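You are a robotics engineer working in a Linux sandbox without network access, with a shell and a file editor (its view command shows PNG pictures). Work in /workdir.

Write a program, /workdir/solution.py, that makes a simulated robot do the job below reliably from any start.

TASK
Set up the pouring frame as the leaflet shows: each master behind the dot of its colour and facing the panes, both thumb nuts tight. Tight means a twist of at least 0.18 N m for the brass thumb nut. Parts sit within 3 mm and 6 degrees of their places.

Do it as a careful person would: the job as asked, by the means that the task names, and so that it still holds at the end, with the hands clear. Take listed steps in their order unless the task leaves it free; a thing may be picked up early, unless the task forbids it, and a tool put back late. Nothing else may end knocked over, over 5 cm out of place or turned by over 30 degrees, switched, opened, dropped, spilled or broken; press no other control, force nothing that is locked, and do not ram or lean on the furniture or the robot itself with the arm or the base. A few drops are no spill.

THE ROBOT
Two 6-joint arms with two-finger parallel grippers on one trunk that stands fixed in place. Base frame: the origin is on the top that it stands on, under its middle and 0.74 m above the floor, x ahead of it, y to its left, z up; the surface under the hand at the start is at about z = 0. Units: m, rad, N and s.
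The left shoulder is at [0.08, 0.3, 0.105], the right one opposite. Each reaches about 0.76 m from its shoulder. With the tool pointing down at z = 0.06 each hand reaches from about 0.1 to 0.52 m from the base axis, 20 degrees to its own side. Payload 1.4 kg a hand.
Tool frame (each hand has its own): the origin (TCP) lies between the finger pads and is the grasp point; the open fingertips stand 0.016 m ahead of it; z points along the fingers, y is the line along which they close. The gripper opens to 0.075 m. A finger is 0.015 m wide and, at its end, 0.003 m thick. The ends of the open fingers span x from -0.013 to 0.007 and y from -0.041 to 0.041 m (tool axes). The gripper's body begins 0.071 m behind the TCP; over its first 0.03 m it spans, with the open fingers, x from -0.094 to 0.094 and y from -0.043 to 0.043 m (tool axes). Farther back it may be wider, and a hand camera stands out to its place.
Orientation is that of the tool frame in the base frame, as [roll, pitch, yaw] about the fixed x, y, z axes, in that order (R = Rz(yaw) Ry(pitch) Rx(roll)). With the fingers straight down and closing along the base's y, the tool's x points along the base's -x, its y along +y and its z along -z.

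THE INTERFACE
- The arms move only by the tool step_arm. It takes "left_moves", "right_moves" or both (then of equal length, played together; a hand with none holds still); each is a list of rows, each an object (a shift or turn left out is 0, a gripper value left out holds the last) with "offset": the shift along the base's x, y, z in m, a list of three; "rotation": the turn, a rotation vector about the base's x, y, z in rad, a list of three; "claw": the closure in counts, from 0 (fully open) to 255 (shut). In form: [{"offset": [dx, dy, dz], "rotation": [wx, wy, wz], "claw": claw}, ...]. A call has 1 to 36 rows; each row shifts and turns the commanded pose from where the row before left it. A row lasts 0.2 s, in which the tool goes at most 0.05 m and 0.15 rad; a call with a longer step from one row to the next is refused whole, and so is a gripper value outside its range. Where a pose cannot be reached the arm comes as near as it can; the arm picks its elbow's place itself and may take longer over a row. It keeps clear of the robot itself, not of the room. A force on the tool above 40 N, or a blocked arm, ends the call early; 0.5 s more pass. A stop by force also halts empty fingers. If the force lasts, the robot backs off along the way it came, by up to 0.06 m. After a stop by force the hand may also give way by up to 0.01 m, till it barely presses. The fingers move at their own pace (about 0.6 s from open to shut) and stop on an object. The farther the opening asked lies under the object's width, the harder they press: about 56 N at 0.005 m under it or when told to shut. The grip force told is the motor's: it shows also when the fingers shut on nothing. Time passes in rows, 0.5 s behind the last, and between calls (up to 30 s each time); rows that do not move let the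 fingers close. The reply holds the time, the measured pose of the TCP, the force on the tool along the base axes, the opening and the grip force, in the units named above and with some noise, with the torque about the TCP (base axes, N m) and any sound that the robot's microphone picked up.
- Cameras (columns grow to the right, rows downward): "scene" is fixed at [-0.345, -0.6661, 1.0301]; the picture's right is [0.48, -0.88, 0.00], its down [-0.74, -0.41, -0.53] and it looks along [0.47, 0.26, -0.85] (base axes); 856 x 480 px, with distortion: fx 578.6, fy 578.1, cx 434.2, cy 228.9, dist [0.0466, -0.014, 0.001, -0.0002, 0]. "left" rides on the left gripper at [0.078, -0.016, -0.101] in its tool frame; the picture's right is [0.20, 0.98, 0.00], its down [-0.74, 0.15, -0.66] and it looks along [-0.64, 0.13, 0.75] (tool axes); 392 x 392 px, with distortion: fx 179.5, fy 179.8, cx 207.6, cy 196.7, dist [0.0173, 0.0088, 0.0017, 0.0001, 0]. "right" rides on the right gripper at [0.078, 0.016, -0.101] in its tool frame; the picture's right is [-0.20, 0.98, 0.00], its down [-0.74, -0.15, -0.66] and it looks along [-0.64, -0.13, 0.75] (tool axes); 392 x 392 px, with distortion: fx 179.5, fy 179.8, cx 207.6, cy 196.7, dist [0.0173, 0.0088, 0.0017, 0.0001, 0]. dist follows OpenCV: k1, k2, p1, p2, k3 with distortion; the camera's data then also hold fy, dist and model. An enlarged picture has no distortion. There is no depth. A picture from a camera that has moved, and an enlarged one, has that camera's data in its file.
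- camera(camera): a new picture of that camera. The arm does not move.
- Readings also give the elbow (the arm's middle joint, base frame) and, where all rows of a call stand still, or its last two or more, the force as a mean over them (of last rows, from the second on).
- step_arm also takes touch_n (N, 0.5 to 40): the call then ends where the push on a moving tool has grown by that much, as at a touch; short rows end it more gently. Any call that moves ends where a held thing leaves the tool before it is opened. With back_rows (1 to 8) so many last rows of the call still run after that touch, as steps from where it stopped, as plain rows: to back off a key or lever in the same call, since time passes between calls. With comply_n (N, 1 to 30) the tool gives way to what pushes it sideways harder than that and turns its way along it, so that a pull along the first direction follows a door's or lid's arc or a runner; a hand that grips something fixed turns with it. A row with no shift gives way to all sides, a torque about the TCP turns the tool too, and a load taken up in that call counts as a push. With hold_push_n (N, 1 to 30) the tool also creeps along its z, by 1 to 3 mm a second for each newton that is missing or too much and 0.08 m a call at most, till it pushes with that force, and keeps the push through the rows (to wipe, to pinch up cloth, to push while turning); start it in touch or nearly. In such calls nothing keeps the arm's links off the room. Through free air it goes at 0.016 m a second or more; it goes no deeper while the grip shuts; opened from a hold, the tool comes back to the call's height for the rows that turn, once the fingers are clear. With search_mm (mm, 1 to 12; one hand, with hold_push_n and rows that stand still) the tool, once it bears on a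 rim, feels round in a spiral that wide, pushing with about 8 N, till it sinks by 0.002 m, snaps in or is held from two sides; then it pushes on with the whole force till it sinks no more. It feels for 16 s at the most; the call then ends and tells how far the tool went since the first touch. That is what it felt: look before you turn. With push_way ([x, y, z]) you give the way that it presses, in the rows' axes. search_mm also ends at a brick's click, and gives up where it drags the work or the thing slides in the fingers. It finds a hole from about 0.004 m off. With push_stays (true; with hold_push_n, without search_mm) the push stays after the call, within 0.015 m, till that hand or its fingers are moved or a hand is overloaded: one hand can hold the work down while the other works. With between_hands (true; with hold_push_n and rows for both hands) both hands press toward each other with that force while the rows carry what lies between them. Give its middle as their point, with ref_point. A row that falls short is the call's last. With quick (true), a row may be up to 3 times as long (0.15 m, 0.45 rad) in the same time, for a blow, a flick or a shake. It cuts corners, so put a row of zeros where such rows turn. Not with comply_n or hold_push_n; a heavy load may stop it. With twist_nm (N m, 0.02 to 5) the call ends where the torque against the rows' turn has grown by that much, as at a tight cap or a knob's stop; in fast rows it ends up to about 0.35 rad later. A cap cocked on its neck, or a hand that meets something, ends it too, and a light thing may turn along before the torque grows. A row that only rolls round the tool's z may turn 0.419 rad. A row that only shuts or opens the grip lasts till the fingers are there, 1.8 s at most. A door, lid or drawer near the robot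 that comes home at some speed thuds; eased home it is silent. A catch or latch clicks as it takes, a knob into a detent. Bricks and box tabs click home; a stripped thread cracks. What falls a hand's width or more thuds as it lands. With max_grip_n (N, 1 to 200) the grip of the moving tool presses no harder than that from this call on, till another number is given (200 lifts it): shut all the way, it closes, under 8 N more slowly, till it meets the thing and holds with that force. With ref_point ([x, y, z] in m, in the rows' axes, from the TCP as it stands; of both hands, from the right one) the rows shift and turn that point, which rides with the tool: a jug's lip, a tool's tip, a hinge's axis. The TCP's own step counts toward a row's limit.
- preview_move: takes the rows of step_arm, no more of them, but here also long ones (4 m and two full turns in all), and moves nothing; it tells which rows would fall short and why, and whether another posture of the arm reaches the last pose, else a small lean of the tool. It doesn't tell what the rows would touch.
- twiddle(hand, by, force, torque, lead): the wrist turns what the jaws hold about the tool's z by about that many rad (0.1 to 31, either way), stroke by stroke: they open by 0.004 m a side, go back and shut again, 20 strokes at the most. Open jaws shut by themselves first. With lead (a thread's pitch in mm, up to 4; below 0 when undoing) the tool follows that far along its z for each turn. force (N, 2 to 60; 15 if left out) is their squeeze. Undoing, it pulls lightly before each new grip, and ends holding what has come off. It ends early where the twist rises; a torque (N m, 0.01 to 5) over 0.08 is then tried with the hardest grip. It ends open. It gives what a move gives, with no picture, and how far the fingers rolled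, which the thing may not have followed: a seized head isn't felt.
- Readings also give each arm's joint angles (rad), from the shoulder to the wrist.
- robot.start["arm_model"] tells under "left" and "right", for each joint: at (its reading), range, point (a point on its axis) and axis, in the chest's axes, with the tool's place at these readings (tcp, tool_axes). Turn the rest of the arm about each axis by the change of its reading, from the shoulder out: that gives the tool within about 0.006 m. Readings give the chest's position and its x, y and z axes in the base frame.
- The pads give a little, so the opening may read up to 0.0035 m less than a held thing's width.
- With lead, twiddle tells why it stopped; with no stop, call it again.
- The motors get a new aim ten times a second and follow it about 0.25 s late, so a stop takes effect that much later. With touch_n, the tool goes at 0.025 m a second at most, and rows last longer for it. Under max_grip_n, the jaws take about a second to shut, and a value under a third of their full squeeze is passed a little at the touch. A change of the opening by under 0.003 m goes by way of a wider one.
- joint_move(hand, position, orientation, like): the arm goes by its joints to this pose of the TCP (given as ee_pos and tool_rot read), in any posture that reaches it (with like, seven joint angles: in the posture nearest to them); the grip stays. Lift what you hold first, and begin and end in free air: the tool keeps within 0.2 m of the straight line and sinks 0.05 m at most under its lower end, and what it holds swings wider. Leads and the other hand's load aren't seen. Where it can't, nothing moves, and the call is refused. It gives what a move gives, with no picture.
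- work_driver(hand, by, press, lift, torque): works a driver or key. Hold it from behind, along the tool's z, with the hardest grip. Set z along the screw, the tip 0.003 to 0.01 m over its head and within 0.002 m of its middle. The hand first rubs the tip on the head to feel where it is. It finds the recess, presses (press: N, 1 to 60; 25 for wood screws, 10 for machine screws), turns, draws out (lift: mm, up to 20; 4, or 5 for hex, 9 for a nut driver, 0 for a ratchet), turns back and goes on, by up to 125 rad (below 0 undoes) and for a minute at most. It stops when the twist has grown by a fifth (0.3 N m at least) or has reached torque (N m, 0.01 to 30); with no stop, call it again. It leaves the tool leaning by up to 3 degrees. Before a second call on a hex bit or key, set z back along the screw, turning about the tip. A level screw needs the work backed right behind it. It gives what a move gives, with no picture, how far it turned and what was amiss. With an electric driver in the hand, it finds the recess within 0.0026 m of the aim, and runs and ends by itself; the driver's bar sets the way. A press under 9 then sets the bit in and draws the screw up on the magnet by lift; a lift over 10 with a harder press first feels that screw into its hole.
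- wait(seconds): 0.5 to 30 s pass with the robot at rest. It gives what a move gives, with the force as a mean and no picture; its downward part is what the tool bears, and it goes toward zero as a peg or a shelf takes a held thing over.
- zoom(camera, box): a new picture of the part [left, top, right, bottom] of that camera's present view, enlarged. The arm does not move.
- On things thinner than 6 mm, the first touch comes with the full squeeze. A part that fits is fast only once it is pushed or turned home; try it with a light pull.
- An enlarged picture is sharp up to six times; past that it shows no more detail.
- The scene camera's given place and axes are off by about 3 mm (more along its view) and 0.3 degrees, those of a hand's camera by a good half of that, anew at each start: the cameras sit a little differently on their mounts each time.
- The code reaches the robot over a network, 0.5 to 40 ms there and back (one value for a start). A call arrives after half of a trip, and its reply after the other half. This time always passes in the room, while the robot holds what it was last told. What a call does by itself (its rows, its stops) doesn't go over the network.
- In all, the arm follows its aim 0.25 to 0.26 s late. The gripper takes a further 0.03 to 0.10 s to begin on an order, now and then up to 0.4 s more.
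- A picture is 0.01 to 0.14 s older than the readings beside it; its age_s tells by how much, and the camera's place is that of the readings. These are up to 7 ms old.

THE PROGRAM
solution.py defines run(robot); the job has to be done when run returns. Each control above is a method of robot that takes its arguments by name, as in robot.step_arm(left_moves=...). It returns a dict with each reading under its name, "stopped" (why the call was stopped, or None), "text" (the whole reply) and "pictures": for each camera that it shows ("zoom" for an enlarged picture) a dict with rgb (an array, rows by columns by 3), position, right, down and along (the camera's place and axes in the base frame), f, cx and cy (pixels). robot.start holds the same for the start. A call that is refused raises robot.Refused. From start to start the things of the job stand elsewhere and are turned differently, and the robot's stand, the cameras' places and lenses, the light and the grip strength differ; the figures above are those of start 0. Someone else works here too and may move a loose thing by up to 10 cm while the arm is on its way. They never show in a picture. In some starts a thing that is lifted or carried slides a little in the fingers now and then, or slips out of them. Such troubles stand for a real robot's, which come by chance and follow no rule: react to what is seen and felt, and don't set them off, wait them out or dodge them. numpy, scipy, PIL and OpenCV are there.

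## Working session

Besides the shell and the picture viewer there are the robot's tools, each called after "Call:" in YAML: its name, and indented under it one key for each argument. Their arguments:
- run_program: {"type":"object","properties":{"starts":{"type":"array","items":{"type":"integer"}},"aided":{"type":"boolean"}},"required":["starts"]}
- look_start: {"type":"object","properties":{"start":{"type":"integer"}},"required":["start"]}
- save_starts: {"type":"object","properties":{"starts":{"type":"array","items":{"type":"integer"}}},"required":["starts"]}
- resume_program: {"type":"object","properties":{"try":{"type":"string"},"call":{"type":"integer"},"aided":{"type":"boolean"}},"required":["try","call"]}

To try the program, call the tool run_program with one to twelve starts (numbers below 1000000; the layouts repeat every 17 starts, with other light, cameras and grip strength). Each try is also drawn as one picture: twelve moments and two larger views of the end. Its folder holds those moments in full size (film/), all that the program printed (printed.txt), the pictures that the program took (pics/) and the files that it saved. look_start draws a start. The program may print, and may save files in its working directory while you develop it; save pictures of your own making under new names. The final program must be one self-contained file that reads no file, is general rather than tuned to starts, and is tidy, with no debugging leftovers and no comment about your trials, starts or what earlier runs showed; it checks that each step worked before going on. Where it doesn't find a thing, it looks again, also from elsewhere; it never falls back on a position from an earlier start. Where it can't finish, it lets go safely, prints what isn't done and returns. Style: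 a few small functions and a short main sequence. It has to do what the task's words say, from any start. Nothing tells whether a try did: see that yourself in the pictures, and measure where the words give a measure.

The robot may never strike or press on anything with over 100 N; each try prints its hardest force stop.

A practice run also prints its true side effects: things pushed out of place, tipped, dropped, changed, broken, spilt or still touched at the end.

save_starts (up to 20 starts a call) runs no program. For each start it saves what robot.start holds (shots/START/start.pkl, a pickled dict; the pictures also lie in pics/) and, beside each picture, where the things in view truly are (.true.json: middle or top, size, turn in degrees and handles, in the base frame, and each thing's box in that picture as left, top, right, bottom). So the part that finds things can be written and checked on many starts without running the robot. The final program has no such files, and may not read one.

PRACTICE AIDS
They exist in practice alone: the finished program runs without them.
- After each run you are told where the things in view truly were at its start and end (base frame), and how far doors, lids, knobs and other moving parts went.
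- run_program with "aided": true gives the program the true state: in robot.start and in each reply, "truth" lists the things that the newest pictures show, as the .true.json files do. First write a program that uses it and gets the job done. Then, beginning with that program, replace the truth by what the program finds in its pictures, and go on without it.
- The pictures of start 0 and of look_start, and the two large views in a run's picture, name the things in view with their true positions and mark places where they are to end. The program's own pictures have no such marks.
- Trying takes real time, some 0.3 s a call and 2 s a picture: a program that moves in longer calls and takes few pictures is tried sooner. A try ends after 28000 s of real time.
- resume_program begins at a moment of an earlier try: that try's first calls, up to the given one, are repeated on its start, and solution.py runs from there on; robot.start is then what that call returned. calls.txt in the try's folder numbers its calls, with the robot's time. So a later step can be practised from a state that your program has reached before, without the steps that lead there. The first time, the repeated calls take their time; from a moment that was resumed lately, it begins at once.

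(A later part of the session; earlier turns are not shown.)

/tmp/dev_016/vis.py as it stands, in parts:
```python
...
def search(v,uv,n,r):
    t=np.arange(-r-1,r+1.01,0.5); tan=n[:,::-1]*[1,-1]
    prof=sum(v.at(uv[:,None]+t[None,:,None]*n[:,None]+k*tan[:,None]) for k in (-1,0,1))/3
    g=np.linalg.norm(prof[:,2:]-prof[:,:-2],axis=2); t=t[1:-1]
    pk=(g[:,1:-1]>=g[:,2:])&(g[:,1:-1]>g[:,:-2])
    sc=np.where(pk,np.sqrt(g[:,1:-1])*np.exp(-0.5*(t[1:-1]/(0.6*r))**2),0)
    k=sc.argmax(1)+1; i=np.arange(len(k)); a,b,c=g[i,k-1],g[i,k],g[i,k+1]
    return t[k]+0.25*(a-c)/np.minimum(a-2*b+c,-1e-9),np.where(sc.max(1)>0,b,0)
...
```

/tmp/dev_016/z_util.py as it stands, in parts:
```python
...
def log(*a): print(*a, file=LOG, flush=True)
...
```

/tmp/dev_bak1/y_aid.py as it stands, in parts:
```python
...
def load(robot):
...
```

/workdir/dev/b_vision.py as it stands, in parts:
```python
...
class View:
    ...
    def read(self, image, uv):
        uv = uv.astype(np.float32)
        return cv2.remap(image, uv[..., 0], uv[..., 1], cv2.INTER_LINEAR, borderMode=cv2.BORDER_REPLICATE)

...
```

```bash
cd /workdir; cat dev/k_main.py dev/y_aid.py dev/z_util.py dev/build.py dev/ed.py dev/lib.py
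```

```text
# ---------------------------------------------------------------- the job

def stop_overs(room, part):
    """Places to set a part down between two grips: empty places on its board, or else bare spots of the table."""
    if part.holder:
        return [p.origin for p in room.things if p.holder is room.frame and p.origin.holder is part.holder]
    arm = room.nearest_arm(part.pose[:3, 3])
    travel(room, arm, lookouts(room, arm, MIDDLE)[0])
    view, reach = arm.view(), int((part.shape.points.max() + 0.02) / CELL)
    table = from_above(view, arm.eye, table_tints(view, arm.eye), [TABLE_TINT], 0)
    bare = cv2.erode(cv2.medianBlur(table.astype(np.float32), 3), np.ones((2 * reach + 1,) * 2)) > 0.4
    spots = sorted(GROUND[::8, ::8][bare[::8, ::8]], key=lambda spot: norm(spot - MIDDLE))
    return [Place(None, flat(*spot[:2], 0 if part.kind.round else yaw_of(room.frame.pose)), 0.0) for spot in spots[:40]]


def next_move(room, parts, places):
    """Matches parts to places and gives the best move, by way of a stop-over if need be: (part, place, arm, grip)."""
    takes = np.array([take_costs(room, part, part.pose) for part in parts])
    gives = np.array([give_costs(room, parts[0], place) for place in places])
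    least = np.minimum((takes[:, None] + gives[None]).min((2, 3)), 99)
    i, j = min(zip(*linear_sum_assignment(least)), key=lambda pair: least[pair])
    if least[i, j] < 99:
        options = [(takes[i] + gives[j], places[j])]
    else:
        i = takes.min((1, 2)).argmin()
        there = [(take_costs(room, parts[i], place.pose), place) for place in stop_overs(room, parts[i])]
        options = [(takes[i] + costs + (costs + gives).min(), place) for costs, place in there]
    costs, place = min(options, key=lambda option: option[0].min(), default=(np.full(1, np.inf), None))
    if np.isinf(costs.min()):
        raise Trouble("no hand can bring the %s to its place" % parts[i].name)
    a, g = np.unravel_index(costs.argmin(), costs.shape)
    return parts[i], place, room.arms[a], parts[i].kind.grips[g]


def confirm(room, arm, part):
    """Checks that a part stands where it was put, if need be from other sides."""
    for q in [None, *lookouts(room, arm, part.pose[:3, 3])[:60:20]]:
        if q is not None:
            travel(room, arm, q)
        if is_seen(room, arm, part, 5 * MM):
            return
    part.forget()
    raise Trouble("the %s is not where it was put" % part.name)


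def fit_one(room, name, places):
    parts = [part for part in room.named(name) if part.holder is not room.frame and part.seat is not None]
    if not parts:
        raise Trouble("a %s is not found" % name)
    part, place, arm, grip = next_move(room, parts, places)
    pick(room, arm, part, grip)
    put_in(room, arm, place)
    confirm(room, arm, part)
    if place in places:
        places.remove(place)
        return part


def empty_hands(room):
    """Notes what has slipped out of a hand, and takes what is still held back to where it came from."""
    for arm in room.arms:
        arm.follow(room.clear_above(arm, arm.pose, 0.0, arm.width), pace=0.008, trust=0.0)
        if arm.load and arm.width < 1.5 * MM:
            arm.load.put(flat(*arm.pose[:2, 3]))
            arm.load.met, arm.load = 0.0, None
        if arm.load:
            put_in(room, arm, arm.load.origin)


def persist(room, step, *args):
    """Does a step; after a trouble, empties the hands, looks again for what is in doubt, and tries anew."""
    for spare in range(5, -1, -1):
        try:
            return step(room, *args)
        except Trouble as trouble:
            if not spare:
                raise
            print("Trying again, as %s." % trouble)
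        empty_hands(room)
        look_again(room)


def fit(room, name, seats):
    places = [Place(room.frame, seat, KINDS[name].sink) for seat in seats]
    for _ in range(3 * len(places)):
        persist(room, fit_one, name, places)
        if not places:
            return
    raise Trouble("a %s is not in its place" % name)


def leaflet(room):
    """The steps of the job, in their order."""
    yield "the four formers", fit, "former", [shift(0, y * MM, 9 * MM) for y in CELLS]
    for colour, y in zip(room.dots, CELLS):
        yield "the %s master" % colour, fit, colour, [shift(0, y * MM, 22 * MM)]
    yield "the three dividers", fit, "divider", [flat(0, y * MM, np.pi / 2, 6 * MM) for y in WALLS]
    yield "the two panes", fit, "pane", [shift(x * MM, 0, DECK * MM) for x in GROOVES]
    yield "the top plate", fit, "plate", [shift(z=PILLAR_TOP * MM)]
    yield "the two nuts", fit, "nut", [shift(0, y * MM, THREAD_TOP * MM) for y in STUDS]
    for nut in room.named("nut"):
        yield "tightening a nut", persist, tighten, nut


def stand_clear(room):
    try:
        empty_hands(room)
        park(room, room.arms)
    except Trouble as trouble:
        print("The hands are not clear, as %s." % trouble)


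def run(robot):
    room, task = Room(robot), "finding the parts"
    try:
        for arm in room.arms:
            wake(arm)
        survey(room)
        for task, step, *args in leaflet(room):
            step(room, *args)
        print("The pouring frame is set up.")
    except Trouble as trouble:
        print("Not done: %s and the steps after it, as %s." % (task, trouble))
    stand_clear(room)

import json
NAMES={'sprue former':'former','band master':'gold','signet master':'silver','stone master':'copper','heart master':'teal','aluminium divider':'divider','clear pane':'pane','top plate':'plate','thumb nut':'nut'}
NAME = lambda shape: [k for k, v in list(globals().items()) + list(MASTERS.items()) if v is shape][0]
DUMP = open('matches.pkl', 'wb')
_match, NPIC, LAST, ROOM = match, [0], {}, []
def match(camera, shape, guess, doubt, reach=0.0, screens=(), turns=(np.zeros(3),), views=None):
    views = views or [camera.view(act(guess, shape.points), reach + 4 * MM)]
    T, info, met = _match(camera, shape, guess, doubt, reach, screens, turns, views)
    name = NAME(shape)
    NPIC[0] += 1
    log('   #%d' % NPIC[0], camera.name, name, 'met %.2f' % met, dm(offset(guess, T)), 'sd', dm(np.sqrt(np.diag(inv(info + inv(doubt)))))[3:])
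    if views[0]: pickle.dump((name, cv2.imencode('.png', views[0].rgb)[1], views[0].f, views[0].centre, camera.eye, guess, doubt, reach, turns, [(NAME(a), b) for a, b, _ in views[0].screens], T, met), DUMP); DUMP.flush()
    if views[0]: cv2.imwrite('m%03d.jpg' % NPIC[0], overlay(views[0], shape, inv(camera.eye) @ T))
    return T, info, met
def traced(f, show=lambda *a: '', before=None):
    def g(*a, **k):
        if before: log(before(*a))
        try: r = f(*a, **k)
        except Trouble as e:
            if not hasattr(e, 'logged'): e.logged = 1; log('!! TROUBLE', e, 'in', f.__name__, 't', LAST.get('time_s'))
            raise
        s = show(r, *a)
        if s: log(' ', f.__name__, s)
        return r
    return g
Arm.settle = traced(Arm.settle, lambda r, a, T, *_: '%s t=%.0f miss %s' % (r, a.reply['time_s'], dm(np.r_[offset(T, a.pose)[:3], (a.pose - T)[:3, 3]])))
Arm.set_jaws = traced(Arm.set_jaws, lambda r, a, w: '%.1f -> %.1f f=%.0f' % (w * 1e3, a.width * 1e3, a.reply[a.name + '_gripper_force']))
_follow = Arm.follow
def follow(self, path, pace=0.04, trust=1.0, **o):
    r = _follow(self, path, pace, trust, **o)
    if trust == 0 and self.load: log('    push', 'lag', (self.read - self.aim)[:3, 3] * 1e3, 'on frame', dm(offset(ROOM[0].frame.pose, self.load.pose))[3:])
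    if 'twist_nm' in o: log('    twist', o, r, self.reply[self.name + '_torque'])
    return r
Arm.follow = follow
def truth_line(room, part):
    tr = LAST.get('truth') or []
    for t in tr:
        if 'pouring frame' == t['name']: LAST['frame'] = truth_pose(t)
    tr = [t for t in tr if any(k in t['name'] and n == part.name for k, n in NAMES.items())]
    if not tr or 'frame' not in LAST: return ''
    top = act(part.pose, part.shape.points)[:, 2]
    mine = act(inv(room.frame.pose) @ part.pose, part.shape.middle)
    t = min(tr, key=lambda t: norm(act(inv(LAST['frame']), t['centre']) - mine))
    return '%s true-believed %s tilt %d span %.0f/%.1f at %s' % (part.name, (act(inv(LAST['frame']), t['centre']) - mine) * 1e3, t['tilt'], np.ptp(t['foot_top_z']) * 1e3, np.ptp(top) * 1e3, (mine * 1e3).round())
locate_load = traced(locate_load, lambda r, room, arm: truth_line(room, arm.load))
confirm = traced(confirm, lambda r, room, arm, part: truth_line(room, part) or 'ok')
pick = traced(pick, before=lambda room, arm, part, grip: '== %s %s %s lean %.0f w %.0f at %s t %s' % (part.name, part.pose[:3, 3], arm.name, np.degrees(np.arccos(-grip[0][2, 2])), grip[1] * 1e3, (act(grip[0], PINCH[:3, 3]) * 1e3).round(), LAST.get('time_s')))
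put_in = traced(put_in, before=lambda room, arm, place: '  put_in %s %s' % (place.holder and place.holder.name, place.seat[:3, 3] * 1e3))
stroke = traced(stroke, lambda r, arm, nut, tools, *a: '%s n=%d lean %.0f ended %s t %s' % (arm.name, len(tools), np.degrees(np.arccos(-tools[0][2, 2])), r and round(np.degrees(r)), LAST.get('time_s')))
height_error = traced(height_error, lambda r, room, arm, part: '%.1f %s' % (r * 1e3, truth_line(room, part)))
find_mount = traced(find_mount, lambda r, *a: '%.2f' % r)
fit_one, tighten, empty_hands, move = traced(fit_one), traced(tighten, before=lambda *a: '== tighten'), traced(empty_hands), traced(move)
def save(room, tag):
    st = dict(things=[(t.name, t.met, None if t.holder is None else (t.holder.name), t.seat, t.anchor) for t in room.things], back=room.back, dots=room.dots,
              arms=[(a.truth.sightings, a.truth.x, a.mount, a.aim) for a in room.arms])
    pickle.dump(st, open(f'state_{tag}.pkl', 'wb'))
def found(room):
    for t in room.things:
        if not t.holder: log('  found', t.name, '%.2f' % t.met, None if t.seat is None else t.pose[:3, 3] * 1e3)
    return 't %s' % LAST.get('time_s')
survey = traced(survey, lambda r, room: (save(room, 'survey'), log('DOTS', room.dots), found(room))[2])
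look_again = traced(look_again, lambda r, room: found(room))
class Watch:
    def __init__(s, r): s.r, s.start, s.Refused = r, r.start, r.Refused
    def __getattr__(s, n):
        def f(**k):
            r = getattr(s.r, n)(**k)
            LAST.update({k: r[k] for k in ('time_s', 'truth') if r.get(k)})
            if r.get('stopped'): log('  STOP', r['stopped'])
            odd = {k: v for k, v in r.items() if n == 'step_arm' and not k.startswith(('left_', 'right_', 'chest')) and 'joints allow' not in k and k not in ('text', 'pictures', 'truth', 'time_s', 'stopped')}
            if odd: log('  NOTE', str(odd)[:250])
            return r
        return f
_run, _Room = run, Room.__init__
def _init(self, robot): _Room(self, robot); ROOM.append(self)
Room.__init__ = _init
def run(robot):
    _run(Watch(robot)); save(ROOM[0], 'end'); log('END', LAST.get('time_s'))


import pickle, time, os
np.set_printoptions(precision=2, suppress=True, linewidth=200)
LOG = open('log.txt', 'w')
def log(*a): print(*a, file=LOG, flush=True)
def dm(x): return np.r_[x[:3] / DEG, x[3:] / MM]
def overlay(view, shape, C, scale=1):
    im = cv2.resize(np.ascontiguousarray(view.rgb[:, :, ::-1]), None, fx=scale, fy=scale, interpolation=cv2.INTER_CUBIC)
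    p, uv, n = view.samples(shape, C)
    if len(p):
        a, s = view.nearest_edges(uv, n, 3)
        for u, ok in zip(uv, (abs(a) < 1.2) & (s > 0.0075)):
            cv2.circle(im, tuple(((u + .5) * scale * 4 - 2).round().astype(int)), 3, (0, 255, 0) if ok else (0, 0, 255), -1, cv2.LINE_AA, 2)
    return im
def truth_pose(t, turn_=90):
    return flat(t['centre'][0], t['centre'][1], np.radians(t['yaw'] + turn_), t['foot_top_z'][0])
def jpath(a, b):
    return np.linspace(a, b, int(np.abs(a - b).max() / 0.05) + 2)[1:]
import sys,glob
def src(files): return ''.join(open(f'/workdir/dev/{f}.py').read() for f in files)
ALL=[f.split('/')[-1][:-3] for f in sorted(glob.glob('/workdir/dev/[a-m]_*.py'))]
if __name__=='__main__':
    open('/workdir/solution.py','w').write(src(ALL+sys.argv[1:]))
def sub(f,a,b):
    f='/workdir/dev/'+f+'.py'; s=open(f).read(); assert s.count(a)==1,(f,s.count(a),a); open(f,'w').write(s.replace(a,b))
import sys,os,pickle; sys.path.insert(0,'/workdir/dev')
from build import src,ALL
from mont import mont
os.chdir('/tmp'); exec(src(ALL+['z_util'])); os.chdir('/workdir')
def mkview(rgb,f,c,T): return View(dict(rgb=rgb,f=f,cx=c[0],cy=c[1],right=T[:3,0],down=T[:3,1],along=T[:3,2],position=T[:3,3]))
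def stream(path):
    with open(path,'rb') as f:
        n=0
        while True:
            try: r=pickle.load(f)
            except EOFError: return
            n+=1
            name,png,ff,c,eye,guess,doubt,reach,turns,screens,T,met=r
            yield dict(n=n,name=name,png=png,f=ff,c=c,eye=eye,guess=guess,doubt=doubt,reach=reach,turns=turns,screens=screens,T=T,met=met)
def sview(r):
    v=mkview(cv2.imdecode(r['png'],1),r['f'],r['c'],r['eye']); v.screens=[((globals().get(a) or MASTERS[a]),b,MM) for a,b in r['screens']]; return v
def room_from(run,tag='survey',robot=None):
    st=pickle.load(open(f'/workdir/runs/{run}/state_{tag}.pkl','rb'))
    start=pickle.load(open('/workdir/shots/%d/start.pkl'%(int(run.split('start')[1])%17),'rb'))
    robot=robot(start) if robot else type('R',(),dict(start=start))
    room=Room(robot); room.back,room.dots=st['back'],st['dots']
    for t,(n,met,h,seat,anchor) in zip(room.things,st['things']):
        t.met,t.seat,t.anchor=met,seat,anchor; t.holder=None if h is None else [x for x in room.things+room.arms if x.name==h][0]
    for a,(si,x,m,aim) in zip(room.arms,st['arms']): a.truth.sightings,a.mount=si,m; a.truth.adopt(x)
    return room
```

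```bash
cd /workdir; cat dev/fake.py dev/d3.py dev/f3.py dev/st.py dev/mm.py dev/w1.py dev/w3.py; ls runs shots start0
```

```text
# offline check of planning only: perfect robot, no pictures.  args: starts (>=100: jittered variants of start%17... ) or run names
exec(open('/workdir/dev/lib.py').read())
import json,time,glob,builtins
NAMES={'sprue former':'former','band master':'gold','signet master':'silver','stone master':'copper','heart master':'teal','aluminium divider':'divider','clear pane':'pane','top plate':'plate','thumb nut':'nut'}
class Fake:
    class Refused(Exception): pass
    def __init__(s,start): s.start=start; s.r={k:v for k,v in start.items() if k!='pictures'}; s.r['stopped']=None; s.rows=0; s.hold=.026
    def step_arm(s,**k):
        for h in BASES:
            for row in k.get(h+'_moves',[]):
                s.rows+=1
                assert norm(row.get('offset',0))<=.05 and norm(row.get('rotation',0))<=.15, row
                s.r[h+'_ee_pos']=np.array(s.r[h+'_ee_pos'])+row.get('offset',0)
                s.r[h+'_tool_rot']=(Rotation.from_rotvec(row.get('rotation',[0,0,0]))*Rotation.from_euler('xyz',s.r[h+'_tool_rot'])).as_euler('xyz')
                if 'claw' in row: s.r[h+'_gripper_width']=max(.075*(1-row['claw']/255),s.hold if row['claw']==255 else 0)
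        return dict(s.r)
def sight(*a): return True
is_seen=locate=locate_load=look_again=confirm=sight
def lower(arm,goal,e): arm.glide(goal@inv(arm.load.seat)); return True
def stroke(arm,nut,tools,*a): OUT.append('%s%dx%d'%(arm.name[0].upper(),np.degrees(np.arccos(-tools[0][2,2])),len(tools))); return .1
def height_error(*a): return 0
_so=stop_overs
def stop_overs(room,part):
    OUT.append('RELAY')
    if part.holder: return _so(room,part)
    r=part.shape.points.max()+.02
    spots=[p for p in GROUND[::8,::8].reshape(-1,3) if norm(p)>.06+r and all((np.abs(act(inv(t.pose),p))[:2]>t.shape.points.max(0)[:2]+r).any() for t in room.others())]
    return [Place(None,flat(*p[:2],0 if part.kind.round else yaw_of(room.frame.pose)),0.) for p in sorted(spots,key=lambda p:norm(p-MIDDLE))[:40]]
_route=Room.route; OUT=[]
def route(self,arm,goal):
    names=['table','p0','p1','p2','baseL','baseR','other']+[t.name for t in self.others(arm.load) for _ in t.shape.boxes]+['own']
    try: path,pace=_route(self,arm,goal)
    except Trouble:
        g=self.gaps(arm,np.array([arm.q,goal]),arm.width,arm.load)[0]; OUT.append('FAIL%s%s'%([names[k] for k in g.argmin(1)],g.min(1)*1e3)); raise
    g,b=self.gaps(arm,path,arm.width,arm.load); i,k=np.unravel_index(g.argmin(),g.shape)
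    if g.min()<.004: OUT.append('[%s %.0f @%d/%d]'%(names[k],g.min()*1e3,i,len(path)))
    if b.max()>.03: OUT.append('[back %.0f]'%(b.max()*1e3))
    return path,pace
Room.route=route
_pick=pick
def pick(room,arm,part,grip):
    arm.robot.hold=grip[1]; OUT.append('%s:%s%d'%(part.name[:2],arm.name[0].upper(),np.degrees(np.arccos(-grip[0][2,2])))+('!' if grip[2]>3.9 else '')); _pick(room,arm,part,grip); arm.robot.hold0=grip[1]
def world(s):
    rng=np.random.default_rng(s); jit=s>=17; s%=17
    robot=Fake(pickle.load(open(f'shots/{s}/start.pkl','rb'))); room=Room(robot); tr={}
    for c in ('scene','left','right'):
        for t in json.load(open(f'shots/{s}/pics/000_{c}.true.json'))['things']: tr[(t['name'],*t['centre'])]=t
    W=flat(*rng.normal(0,.012,2)*jit,rng.normal(0,.02)*jit)
    for t in tr.values():
        if 'pouring frame'==t['name']: room.frame.put(W@truth_pose(t))
        for k,n in NAMES.items():
            if k in t['name'] and not t['tilt']: [p for p in room.named(n) if p.seat is None][0].put(W@truth_pose(t,0 if n=='divider' else 90))
    for b,ps,x in (('master board',[room.named(n)[0] for n in MASTERS],-.0242),('divider board',room.named('divider'),0),('pane board',room.named('pane'),0)):
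        ok=[p for p in ps if p.seat is not None]
        if len(ok)<len(ps): ps[2].put(ok[0].pose@inv(ok[1].pose)@ok[0].pose if len(ok)==2 and ok[0].pose[0,3]>ok[1].pose[0,3] else ok[1].pose@inv(ok[0].pose)@ok[1].pose)
        B=room.named(b)[0]; B.put(flat(*np.mean([p.pose[:2,3] for p in ps],0),yaw_of(ps[0].pose))@shift(x))
        for p in ps: p.put(inv(B.pose)@p.pose,B)
    if room.named('plate')[0].seat is None: room.named('plate')[0].put(room.frame.pose@shift(.12))
    for p in room.things:
        while p.seat is None:
            q=np.array([rng.uniform(.1,.45),room.frame.pose[1,3]-rng.uniform(.2,.5),0])
            if norm(q-BASES['right'])>.14 and norm(q)>.11 and all((np.abs(act(inv(t.pose),q))[:2]>t.shape.points.max(0)[:2]+.035).any() for t in room.others()): p.put(flat(*q[:2]))
        p.met=1
    room.back=max(act(t.pose,t.shape.points)[:,0].max() for t in room.others() if t.name in SLAB_TINTS)+.02; room.dots=['silver','gold','copper','teal']
    for a in room.arms:
        if jit: a.truth.adopt(rng.normal(0,.7,len(a.truth.SIZES))*np.r_[np.ones(12),.1,.1,.3,np.ones(6)])
    return robot,room
if __name__=='__main__':
  for s in sys.argv[1:]:
    if '_' in s: room=room_from(s,robot=Fake); robot=room.scene.robot
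    else: robot,room=world(int(s))
    for a in room.arms: a.follow(jpath(a.q,PARKED[a.name]))
    t0=time.time(); OUT.clear()
    def persist(room,step,*a): return step(room,*a)
    for task,step,*args in leaflet(room):
        try: (persist if task.startswith('tight') else step)(room,*args)
        except Trouble as e:
            OUT.append('XXX(%s)'%e)
            for a in room.arms:
                if a.load: a.load.forget(); a.load=None
                a.follow(jpath(a.q,PARKED[a.name]))
            if 'nut' in task: break
    print(s,*[o for i,o in enumerate(OUT) if o!=OUT[i-1] or ':' in o],'%.0fs'%(time.time()-t0),flush=True)
# offline test of board sightings with composite shapes
exec(open('/workdir/dev/w1.py').read().split("if __name__")[0])
import time
class P:
    def __init__(s,shape,T): s.shape,s.anchor=shape,T
def comp(r):
    C=inv(r['eye'])@r['guess']
    if r['name']=='MASTER_BOARD': return MASTER_BOARD,None
    part,slots,z=(DIVIDER,DIVIDER_SLOTS,4) if r['name']=='DIVIDER_BOARD' else (PANE,PANE_SLOTS,5)
    recog=abs(r['reach']-.015)<1e-6
    have=[x for x in slots if recog or any(n==r['name'][:-6] and norm((inv(C)@D)[:3,3]-np.array([x,0,z])*MM)<.024 for n,D in r['screens'])]
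    return globals()[r['name']].joined([P(part,shift(x*MM,0,z*MM)) for x in have]),part
for s in sys.argv[1:]:
    tr=truth_of(int(s)%17); out={}
    for r in stream(f'runs/016_start{s}/matches.pkl'):
        if 'BOARD' not in r['name']: continue
        recog=abs(r['reach']-.015)<1e-6
        if recog and r['met']<.4: continue
        key={'M':'master','D':'aluminium divider','P':'clear pane'}[r['name'][0]]
        c=[t['centre'][:2] for t in tr if key in t['name'] and 'board' not in t['name']]
        true=bool(c) and norm(np.mean(c,0)-r['guess'][:2,3])<.06
        shape,part=comp(r); v=sview(r); v.screens=[x for x in v.screens if x[0] is not part]
        starts=[inv(r['eye'])@g for g in swung(r['guess'],r['guess'][:3,3],UP,[t[2]/DEG for t in r['turns']])]
        st,C=slide_into_place(v,shape,starts,r['reach'],r['doubt']); C1,_,m1=fit_edges([v],shape,C,st,r['doubt'])
        _,C=slide_into_place(v,shape,[C1],r['reach']*.7,r['doubt']); C2,_,m2=fit_edges([v],shape,C,st,r['doubt'])
        out.setdefault((r['name'][0],'recog' if recog else 'sight',true),[]).append('%d:%d>%d>%d'%(r['n'],r['met']*100,m1*100,m2*100)+('(%.0f)'%(norm((C2-C1)[:3,3])*1e3) if norm((C2-C1)[:3,3])>.002 else ''))
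    for k in sorted(out):
        if k[0]!='M' or k[1]=='sight': print(s,*k,*out[k][:14])
exec(open('/workdir/dev/fake.py').read().split("if __name__")[0])
def show(room,part,arm,rolls=(0,)):
    names=['table','p0','p1','p2']+(['baseL','other','baseR'] if arm.name=='right' else ['baseL','baseR','other'])+[t.name for t in room.others(part) for _ in t.shape.boxes]+['own']
    for roll in rolls:
      out=[]
      for tool,w,c in grips(16,9.3,lean=52.5):
        lean=round(np.degrees(np.arctan2(tool[2,0],-tool[2,2])))
        poses=part.pose@part.kind.turns@tool@PINCH@pose(turn([roll*DEG,0,0]))@inv(PINCH); q=arm.truth.joints(poses); g,b=room.gaps(arm,q,w+JAW_ROOM,left_out=part)
        l=np.minimum(leeway(q),leeway(arm.truth.joints(shift(z=.025)@poses)))
        s=np.minimum(g.min(1)*1e3,(l-.05)*100); k=s.argmax()
        if s[k]>-8: out.append('%d:l%.2f %s%d'%(lean,l[k],names[g[k].argmin()],g[k].min()*1e3))
      print(arm.name,roll,out)
room=room_from('016_start33',robot=Fake); part=min(room.named('former'),key=lambda p:norm(p.pose[:3,3]-BASES['right'])); print(part.pose[:3,3],room.arms[1].truth.stand[:3,3])
show(room,part,room.arms[1],(0,15)); show(room,part,room.arms[0],(0,15))
robot,room=world(0); part=max(room.named('former'),key=lambda p:norm(p.pose[:3,3]-BASES['right']))
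show(room,part,room.arms[1],(0,-15,15))
import re,sys,glob,collections
D=collections.defaultdict(list)
for f in sorted(sum([glob.glob(f'/workdir/runs/{r}*/log.txt') for r in sys.argv[1:]],[])):
    for l in open(f):
        m=re.search(r'#\d+ \w+ (\w+) met ([\d.]+)',l)
        if m: last=m.group(2)
        m=re.search(r'confirm (\w+)(.*tilt (\d+))?',l)
        if m and 'TROUBLE' not in l: D[m.group(1)].append(last.lstrip('0')+('/'+m.group(3) if m.group(3) not in (None,'0') else ''))
for k,v in D.items(): print(k,' '.join(v))
import sys,cv2,glob
from mont import mont
ims=[]
for n in sys.argv[3:]:
    if '_' in n: d=glob.glob(f'/workdir/runs/{n}')[0]; continue
    im=cv2.imread(f'{d}/m{int(n):03d}.jpg'); im=cv2.resize(im,None,fx=392/im.shape[0],fy=392/im.shape[0]); c=(im.shape[1]-392)//2; im=im[:,c:c+392].copy(); cv2.putText(im,d.split('start')[1]+':'+n,(3,14),0,.5,(0,0,255),1); ims.append(im)
mont(ims,int(sys.argv[1]),scale=float(sys.argv[2]))
exec(open('/workdir/dev/lib.py').read())
import glob,json
def wides(run):
    for p in sorted(glob.glob(f'runs/{run}/pics/*_zoom.json')):
        j=json.load(open(p))
        if j['f']<215 or j['f']<640 and j['position'][2]>.9:
            j['rgb']=cv2.imread(p[:-4]+'png')[:,:,::-1].copy(); yield p,View(j)
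def truth_of(s):
    tr=[]
    for f in glob.glob(f'shots/{s}/pics/*.true.json'):
        d=json.load(open(f)); tr+= d if isinstance(d,list) else d['things']
    return list({(t['name'],*np.round(t['centre'],2)):t for t in tr}.values())
if __name__=='__main__':
    ims=[]
    for run,s in (('013_start10',10),):
        pan=[t for t in truth_of(s) if 'pane' in t['name']]; c=np.mean([t['centre'] for t in pan],0); print(c,len(pan))
        for p,v in wides(run):
            uv=v.pixels(act(inv(v.T),c[None]))
            if v.inside(uv)[0] and act(inv(v.T),c)[2]>0 and v.f<220: ims.append(v.rgb[:,:,::-1].copy()); print(p,uv)
    mont(ims[:8],4,scale=1)
exec(open('/workdir/dev/w1.py').read().split("if __name__")[0])
run=sys.argv[1]; s=int(run.split('start')[1])%17
tr=[t for t in truth_of(s) if 'divider' in t['name']]; c=np.mean([t['centre'] for t in tr],0); print(c,[t['yaw'] for t in tr])
ims=[]
for p,v in wides(run):
    P=act(inv(v.T),c[None]); uv=v.pixels(P)
    if v.inside(uv)[0] and P[0,2]>0 and v.f<220:
        th=Thing('divider board',DIVIDER_BOARD); tint=table_tints(v,v.T)
        print(p[-13:],uv,[(g[:2,3]*1e3).round() for g in slab_guesses(v,v.T,tint,th)]); ims.append(v.rgb[:,:,::-1].copy())
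mont(ims[-8:],4,scale=1)
runs:
002_start1
003_start1
004_start1
005_start6
006_start6
007_start6
007_start7
008_start6
009_start11
009_start13
009_start2
009_start8
010_start6
010_start8
011_start11
011_start2
011_start6
011_start9
012_start0
012_start1
012_start12
012_start3
012_start5
012_start7
013_start10
013_start12
013_start6
013_start9
014_start9
015_start10
015_start12
015_start2
015_start6
015_start9
016_start19
016_start20
016_start24
016_start27
016_start30
016_start31
016_start32
016_start33

shots:
0
1
10
11
12
13
14
15
16
2
3
4
5
6
7
8
9

start0:
pics
```

View /workdir/start0/pics/000_scene.png

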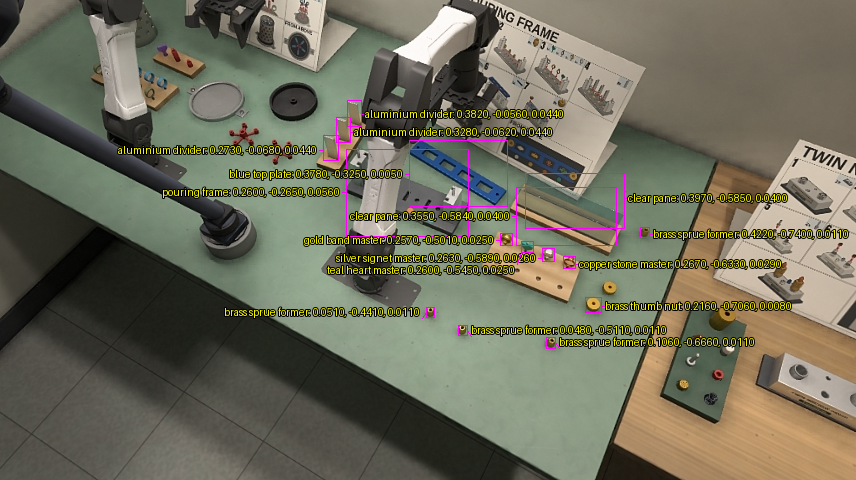

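```bash
cd /workdir; for d in runs/01[1-6]*; do n=$(grep -c '^== ' $d/log.txt 2>/dev/null); echo "$(basename $d) picks=$n $(grep -h 'STOP\|slipped' $d/log.txt | grep -v torque | cut -c1-110 | sort | uniq -c | head -3 | tr '\n' ' ')"; done; python3 dev/st.py 016 015; grep -B12 -A6 'STOP.*left\|slipped' runs/016_start32/log.txt | cut -c1-170 | head -50
```

```text
011_start11 picks=7       1   STOP time_s: 399.8 
011_start2 picks=9 
011_start6 picks=2 
011_start9 picks=10 
012_start0 picks=0 
012_start1 picks=0 
012_start12 picks=0 
012_start3 picks=0 
012_start5 picks=0 
012_start7 picks=0 
013_start10 picks=0 
013_start12 picks=9 
013_start6 picks=12 
013_start9 picks=12 
014_start9 picks=1 
015_start10 picks=4       1   STOP None ['right hand out of reach, approached as far as the arm can'] out of reach, approached as far as t 
015_start12 picks=4 
015_start2 picks=1 
015_start6 picks=1 
015_start9 picks=5 
016_start19 picks=22 
016_start20 picks=0 
016_start24 picks=14 
016_start27 picks=9 
016_start30 picks=5 
016_start31 picks=0 
016_start32 picks=15       1   STOP stopped in row 9 (left hand): the held thing left the tool; the commanded pose is now the measured one       1 !! TROUBLE the plate slipped out of the fingers in empty_hands t 1282.8       1 !! TROUBLE the plate slipped out of the fingers in empty_hands t 1283.6 
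016_start33 picks=3 
former .95 1.00 .99 1.00 .95 1.00 1.00 1.00 .94 .97 .94 .86 .94 .80 .96 .90 .92 .95 .92 .95 .98 1.00
silver .70 .68 .72/4
gold .71/4 .85 .78
copper .54/6 .71 .67/1
teal .79 .93 .93
divider .87 .86 .91 .82 .86 .92
pane .94 .94 1.00 1.00
plate .98
nut .92 .85
  NOTE {"left joints allow a turn about the tool's z of": [1.396, -2.793]}
  settle True t=1274 miss [-0.24  0.14 -0.13 -0.5  -0.08  0.19]
  NOTE {"left joints allow a turn about the tool's z of": [1.396, -2.793]}
  NOTE {"left joints allow a turn about the tool's z of": [1.396, -2.793]}
  settle True t=1275 miss [-0.31  0.08 -0.29 -0.2   0.75  0.1 ]
  NOTE {"left joints allow a turn about the tool's z of": [1.396, -2.793]}
  set_jaws 0.0 -> 43.5 f=55
  NOTE {"left joints allow a turn about the tool's z of": [1.396, -2.793]}
  NOTE {"left joints allow a turn about the tool's z of": [1.396, -2.793]}
   #248 left PLATE met 0.98 [ 0.06  0.54 -0.2  -0.1   0.84 -0.08] sd [0.07 0.08 0.11]
  locate_load plate true-believed [ 1.22  0.76 -0.15] tilt 2 span 17/16.7 at [-196.   34.   42.]
  put_in frame [ 0.  0. 86.]
  STOP stopped in row 9 (left hand): the held thing left the tool; the commanded pose is now the measured one
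  NOTE {"left joints allow a turn about the tool's z of": [1.396, -2.793], 'stopped in row 9 (left hand)': 'the held thing left the tool; the commanded pose is now the me
!! TROUBLE the plate slipped out of the fingers in move t 1282.1
  NOTE {"left joints allow a turn about the tool's z of": [1.396, -2.793]}
!! TROUBLE the plate slipped out of the fingers in empty_hands t 1282.8
  NOTE {"left joints allow a turn about the tool's z of": [1.396, -2.793]}
!! TROUBLE the plate slipped out of the fingers in empty_hands t 1283.6
END 1283.6
```

```bash
cd /workdir; grep -A3 -B6 'STOP' runs/011_start11/log.txt | cut -c1-200 | head -20; for s in 19 20 24 27 30 31 32 33; do grep -m3 'FRAME' runs/016_start$s/log.txt | cut -c1-60 | tr '\n' '|'; echo; done; python3 - <<'E'
import json,glob
for c in ('scene','left','right'):
    for t in json.load(open(f'/workdir/shots/1/pics/000_{c}.true.json'))['things']:
        if t['tilt'] or 'plate' in t['name']: print(c,{k:v for k,v in t.items()})
E
```

```text
   #68 left gold met 0.77 [ 1.12  0.87 -0.16  0.41 -1.02  0.76] sd [0.2  0.65 0.54]
  seat [ 1.12  0.87 -0.16  0.41 23.98 21.76]
  frame truth [0.346, 0.172, 0.056] -85.0
  truth gold band master [ 0.01 23.09 42.  ] -85.0 3 [0.021, 0.062]
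== copper [ 0.31 -0.13  0.  ] 0 left lean 23 w 22 t 392.4
  set_jaws 36.0 -> 36.0 f=0
  STOP time_s: 399.8
left_ee_pos: [0.2874, -0.1155, 0.185]
left_tool_rot: [-2.96, 0.368, -3.014]
left_force: [0.9, -3.1, 1.3]
   #1 scene FRAME met 0.32 [  0.35  -0.26   0.59 -15.08  -0.|   #2 scene FRAME met 0.33 [-0.32  0.37  0.58 15.28  0.08 -3|   #3 right FRAME met 0.36 [-0.47 -0.54 -0.52  1.41  1.44 -2|
   #1 right FRAME met 0.51 [ 2.71 -0.03  2.85 -0.3   3.45 -7|   #2 right FRAME met 0.46 [ -2.57  -0.24   2.83   0.77 -11.|   #3 right FRAME met 0.40 [ 0.21  1.21  0.51  0.95 -0.12 -8|
   #1 scene FRAME met 0.92 [-0.34  0.12  1.29 -2.46  1.81 -2|   #2 scene FRAME met 0.86 [ 0.34 -0.11  1.28  2.4  -1.76 -2|   #3 scene FRAME met 0.41 [-0.19  0.13  1.34 -0.36  0.29 -1|
   #1 scene FRAME met 0.91 [-0.03  0.1   1.92 -3.15  0.78  1|   #2 scene FRAME met 0.82 [ 0.05 -0.1   1.91  3.26 -0.73  1|   #3 scene FRAME met 0.47 [-0.1   0.18  2.   -0.09 -1.06  1|
   #1 scene FRAME met 0.92 [ 0.11 -0.17  0.25 -3.25 -0.47  0|   #2 scene FRAME met 0.82 [-0.12  0.17  0.25  3.24  0.47  0|   #3 scene FRAME met 0.46 [ 0.37  0.14  0.33 -0.68 -1.67  0|
   #1 scene FRAME met 0.43 [ 0.08  0.03 -0.13 -0.31 -0.75 -0|   #2 scene FRAME met 0.39 [-0.05  0.14 -0.17 -0.37 -0.16 -1|   #3 scene FRAME met 0.75 [ 0.04  0.16 -0.21  1.12 -2.5  -0|
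   #1 scene FRAME met 0.93 [ 0.01 -0.07  0.57 -3.48  1.78  3|   #2 scene FRAME met 0.85 [-0.04  0.07  0.57  3.46 -1.82  3|   #3 scene FRAME met 0.53 [-0.16  0.01  0.51 -1.07 -0.52  2|
   #1 right FRAME met 0.31 [  0.97  -1.19   0.4    0.23  10.|   #2 right FRAME met 0.32 [ -2.26  -2.55  -0.08   0.47 -22.|   #3 right FRAME met 0.80 [ -2.38   3.42  -0.16  -1.46   8.|
scene {'name': 'brass sprue former', 'centre': [0.418, 0.068, 0.01], 'size': [0.016, 0.016, 0.022], 'yaw': -24.0, 'tilt': 47, 'foot_top_z': [-0.005, 0.024], 'box': [317, 245, 328, 256]}
scene {'name': 'blue top plate', 'centre': [0.416, 0.037, 0.005], 'size': [0.238, 0.044, 0.01], 'yaw': -93.0, 'tilt': 0, 'foot_top_z': [0.0, 0.01], 'box': [294, 202, 393, 280]}
left {'name': 'brass sprue former', 'centre': [0.418, 0.068, 0.01], 'size': [0.016, 0.016, 0.022], 'yaw': -24.0, 'tilt': 47, 'foot_top_z': [-0.005, 0.024]}
left {'name': 'blue top plate', 'centre': [0.416, 0.037, 0.005], 'size': [0.238, 0.044, 0.01], 'yaw': -93.0, 'tilt': 0, 'foot_top_z': [0.0, 0.01], 'box': [-3, 70, 88, 141]}
right {'name': 'brass sprue former', 'centre': [0.418, 0.068, 0.01], 'size': [0.016, 0.016, 0.022], 'yaw': -24.0, 'tilt': 47, 'foot_top_z': [-0.005, 0.024]}
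right {'name': 'blue top plate', 'centre': [0.416, 0.037, 0.005], 'size': [0.238, 0.044, 0.01], 'yaw': -93.0, 'tilt': 0, 'foot_top_z': [0.0, 0.01], 'box': [389, 90, 417, 136]}
```

```bash
cd /workdir; python3 - <<'E'
import re,glob
for f in sorted(glob.glob('runs/01[3-6]*/log.txt')):
    L=open(f).read().split('\n'); head=push=ll=''
    for l in L:
        if l.startswith('== '): head=l
        if 'push' in l: 
            if 'push' in prev: pass
            last=l
        if 'set_jaws' in l and 'last' in globals(): push=last
        if 'locate_load' in l: ll=l
        prev=l
        m=re.search(r'confirm (gold|silver|copper|teal)(.*)',l)
        if m and 'tilt' in l: print(f[5:16],re.sub(r'\[.*?\]','',head[3:],1)[:42],'|',re.sub(r'\s+',' ',push)[6:],'| held tilt',re.search(r'tilt (\d+)',ll).group(1) if 'tilt' in ll else '','|',re.sub(r'\s+',' ',m.group(2))[15:62])
E
grep -h 'truth .* master' runs/011*/log.txt | cut -c1-100 | head -20; grep -n 'master' runs/016_start19/printed.txt | head; ls runs/016_start19 | grep -v jpg
```

```text
016_start19 silver  left lean 30 w 11 at [ 0.  0. 35.] | lag [0.2 0.28 3.93] on frame [ 0.35 75.05 21.92] | held tilt 1 | [ 0.17 0.21 -0.36] tilt 0 span 41/41.3 at [-0. 
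016_start19 gold  left lean 8 w 9 at [ 0.  0. 32.] t 7 | lag [ 0.2 -0.08 5.68] on frame [ 0.05 25.03 23.67] | held tilt 1 | [ 0.1 -0.06 -0.37] tilt 4 span 40/40.3 at [ 1. 
016_start19 copper  right lean 30 w 10 at [ 0.  0. 42. | lag [-0.66 0.69 3.48] on frame [ -0.49 -24.1 21.46] | held tilt 0 | [-1.31 -0.6 0.57] tilt 6 span 49/47.1 at [ -1. 
016_start19 teal  right lean 15 w 6 at [ 0.  0. 31.] t | lag [ 0.54 -0.82 4.5 ] on frame [ 0.49 -75.66 22.53] | held tilt 0 | [0.22 0.47 0.64] tilt 0 span 39/38.9 at [ -0. -
016_start24 silver  right lean 30 w 11 at [ 0.  0. 35. | lag [-0.3 0.6 4.11] on frame [-0.31 75.75 22.13] | held tilt 1 | [0.54 0.5 0.31] tilt 0 span 41/41.3 at [ 0. 76.
016_start24 gold  left lean 15 w 9 at [ 0.  0. 33.] t  | lag [0.29 0.14 3.61] on frame [ 0.47 25.04 21.68] | held tilt 2 | [ 0.19 -0.3 -0.46] tilt 0 span 40/40.3 at [-0. 
016_start24 copper  right lean 15 w 10 at [ 0.  0. 41. | lag [ 0.24 -0.5 3.23] on frame [ 0.1 -25.5 21.21] | held tilt 1 | [0.57 1.06 0.41] tilt 0 span 47/47.0 at [ -1. -
016_start24 teal  right lean 8 w 6 at [ 0.  0. 30.] t  | lag [-0.56 0.07 3.26] on frame [ -0.53 -74.86 21.28] | held tilt 1 | [-0.66 -0.05 0.53] tilt 0 span 39/38.8 at [ -0.
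016_start32 silver  right lean 30 w 11 at [ 0.  0. 35. | lag [0.5 0.15 4.1 ] on frame [ 0.44 75.92 22.19] | held tilt 1 | [ 0.33 -1.21 0.24] tilt 4 span 43/41.3 at [ 1. 
016_start32 gold  right lean 8 w 9 at [ 0.  0. 32.] t  | lag [ 0.01 -0.41 3.63] on frame [ 0.03 24.74 21.63] | held tilt 2 | [-0.09 -0.19 -0.15] tilt 0 span 40/40.3 at [ 0.
016_start32 copper  right lean 8 w 22 at [ 0.  0. 28.] | lag [ 0.63 -0.03 2.41] on frame [ 0.8 -24.98 20.44] | held tilt 1 | [-0.84 -0.48 0.82] tilt 1 span 47/47.1 at [ -1.
016_start32 teal  right lean 8 w 6 at [ 0.  0. 30.] t  | lag [0.1 0. 4.09] on frame [ 0.43 -74.93 22.07] | held tilt 0 | [-1.05 -0.88 0.65] tilt 0 span 39/38.8 at [ 0. 
  truth silver signet master [-0.35 76.32 43.  ] -84.0 3 [0.021, 0.064]
  truth gold band master [ 0.01 23.09 42.  ] -85.0 3 [0.021, 0.062]
  truth silver signet master [ 0. 75. 43.] 90.0 0 [0.022, 0.063]
  truth gold band master [ 0. 25. 42.] -90.0 0 [0.022, 0.062]
  truth copper stone master [  0. -25.  46.] -89.0 0 [0.022, 0.069]
  truth teal heart master [  0. -75.  42.] -90.0 0 [0.022, 0.061]
  truth silver signet master [-0.12 74.11 43.  ] 93.0 6 [0.021, 0.064]
  truth gold band master [-0.69 25.07 42.  ] -87.0 0 [0.022, 0.062]
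  truth copper stone master [ -0.26 -24.02  46.  ] -88.0 0 [0.022, 0.069]
  truth teal heart master [  0.07 -75.11  42.  ] 93.0 0 [0.022, 0.061]
calls.txt
film
film.png
log.txt
matches.pkl
pics
printed.txt
solution.py
state_end.pkl
state_survey.pkl<stdin>:13: DeprecationWarning: 'count' is passed as positional argument
```

```bash
cd /workdir; grep -h 'settle' runs/016*/log.txt | python3 -c "
import sys,re,numpy as np
R=[[float(x) for x in re.search(r'\[(.*)\]',l).group(1).split()] for l in sys.stdin]
R=np.array(R); n=np.linalg.norm(R[:,3:],axis=1); print(len(R),np.percentile(n,[50,90,95,99,100]).round(2)); print(R[n>1.6].round(1))"; grep -n 'settle False' -B8 -A2 /tmp/l27.txt | cut -c1-150 | head -40
```

```text
333 [0.8  1.57 2.06 2.77 4.68]
[[ 0.2  0.1 -0.2 -1.   1.4 -2.2]
 [ 0.4 -0.1  0.1  0.2  0.8 -1.8]
 [-0.1 -0.  -0.2  0.5  1.2 -1.9]
 [-0.5  0.1  0.1 -1.5  0.5 -0.6]
 [-0.1 -0.3  0.1 -0.7  1.1  1.3]
 [-0.2 -0.1 -0.1 -1.5  0.4  0.5]
 [ 0.2 -0.  -0.1  0.8 -0.3  2.2]
 [-0.2  0.2  0.2 -1.2  0.8 -0.6]
 [ 0.1 -0.4  0.   0.2 -0.7  2.3]
 [-0.1 -0.1  0.2  0.5 -0.4  3.6]
 [-0.3  0.   0.1  1.1 -0.9  0.9]
 [ 0.1  0.2  0.  -0.4 -0.9 -1.3]
 [ 0.1 -0.2  0.3  1.4 -0.6  1.7]
 [-0.2  0.   0.1 -0.5 -1.   2.1]
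 [-0.1  0.1  0.2 -0.2  0.  -2.5]
 [-0.1  0.2 -0.1 -0.7 -0.4 -1.4]
 [-0.2  0.5 -0.  -1.   1.6 -4.3]
 [-0.   0.1  0.2 -0.8 -0.3  2.1]
 [-0.1  0.3  0.  -1.6  0.1 -2.2]
 [-0.2 -0.  -0.  -0.7  0.8  1.4]
 [ 0.1  0.3  0.  -1.5  0.2 -1.4]
 [-0.1 -0.4  0.3  1.   1.   2.4]
 [ 0.2  0.  -0.1  0.6 -0.4  1.8]
 [ 0.1 -0.1 -0.2 -0.1 -0.1  2. ]
 [ 0.4 -0.1 -0.2  0.2  0.6  2.6]
 [-0.1  0.1  0.1  0.2  1.2 -2.2]
 [ 0.1 -0.1 -0.2  0.1 -0.1  1.8]
 [ 0.4  0.  -0.1 -1.   0.1 -1.8]
 [ 0.3 -0.2 -0.   0.3 -0.   1.9]
 [ 0.1 -0.1  0.3  0.7 -0.4 -1.4]
 [-0.3 -0.3 -0.  -0.1 -0.2  2.2]]
135-   #102 left FORMER met 0.94 [ 0.32 -0.02  0.78 -0.32  0.11  0.21] sd [0.29 0.34 0.61]
136-  confirm former true-believed [-0.32  0.05 -0.21] tilt 0 span 22/22.1 at [ 0. 75. 20.]
137-== former [ 0.24 -0.22  0.  ] left lean 30 w 16 at [ 0.  0. 16.] t 384.6
138-  set_jaws 30.0 -> 29.5 f=0
139-   #103 left FORMER met 0.99 [ 0.01 -0.07  0.19  1.66  0.88 -1.01] sd [0.47 0.36 0.52]
140-  settle True t=397 miss [-0.18  0.02 -0.04 -0.09 -0.74 -0.2 ]
141-   #104 left FORMER met 0.97 [-0.04  0.01  0.26  0.43  0.5  -0.64] sd [0.48 0.36 0.38]
142-  settle True t=400 miss [-0.19  0.11  0.23 -0.71  0.35 -0.42]
143:  settle False t=404 miss [-0.18  0.51 -0.03 -1.01  1.56 -4.29]
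144-  set_jaws 30.0 -> 29.5 f=0
145-!! TROUBLE the fingers missed the former in pick t 406.7
--
173-  put_in frame [ 0. 25.  9.]
174-   #114 left FRAME met 0.90 [ 0.06 -0.06  0.48  1.2   1.07  0.05] sd [0.17 0.09 0.15]
175-   #115 left FORMER met 1.00 [-0.1   0.12 -0.02 -0.   -0.4  -0.09] sd [0.15 0.6  0.32]
176-  locate_load former true-believed [0.12 0.14 0.19] tilt 2 span 23/22.2 at [-5. 23. 56.]
177-  settle True t=491 miss [-0.37  0.    0.09 -0.76  0.11 -0.96]
178-   #116 left FRAME met 0.91 [ 0.18 -0.08  0.12  0.34 -0.79 -0.25] sd [0.18 0.1  0.14]
179-   #117 left FORMER met 0.98 [-0.21  0.16 -0.02  0.01 -0.45 -0.09] sd [0.15 0.6  0.32]
180-  locate_load former true-believed [ 0.32  0.01 -0.19] tilt 1 span 22/22.1 at [-0. 27. 35.]
181:  settle False t=496 miss [-0.1   0.3   0.05 -1.63  0.11 -2.24]
182-    push lag [-0.39  0.    2.69] on frame [-0.22 25.07 10.62]
183-    push lag [ 0.21 -0.08  3.69] on frame [ 0.38 24.97  8.63]
--
328-  settle True t=745 miss [-0.12  0.17 -0.18 -0.17  0.91 -0.89]
329-  set_jaws 0.0 -> 14.7 f=59
330-   #242 right FORMER met 0.93 [-0.17 -0.1  -0.04 -0.27 -0.16 -0.19] sd [0.67 0.17 0.37]
331-  locate_load former true-believed [ 1.35  3.3  -0.65] tilt 1 span 22/22.1 at [ 191. -443.   40.]
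332-  put_in frame [  0. -25.   9.]
333-   #243 right FRAME met 0.88 [-0.15  0.01 -0.21  2.26 -2.   -0.57] sd [0.13 0.09 0.15]
334-   #244 right FORMER met 0.90 [-0.3  -0.11 -0.07 -0.27 -0.27 -0.18] sd [0.73 0.17 0.38]
335-  locate_load former true-believed [-1.11 -0.59  0.54] tilt 1 span 22/22.1 at [ -3. -23.  85.]
336:  settle False t=760 miss [-0.11 -0.43  0.28  0.99  1.02  2.43]
337-   #245 right FRAME met 0.86 [-0.18 -0.24 -0.12  0.57 -0.9   0.45] sd [0.15 0.09 0.1 ]
338-   #246 right FORMER met 0.99 [-0.11 -0.51 -0.03 -0.45 -0.13 -0.03] sd [0.63 0.17 0.33]
```

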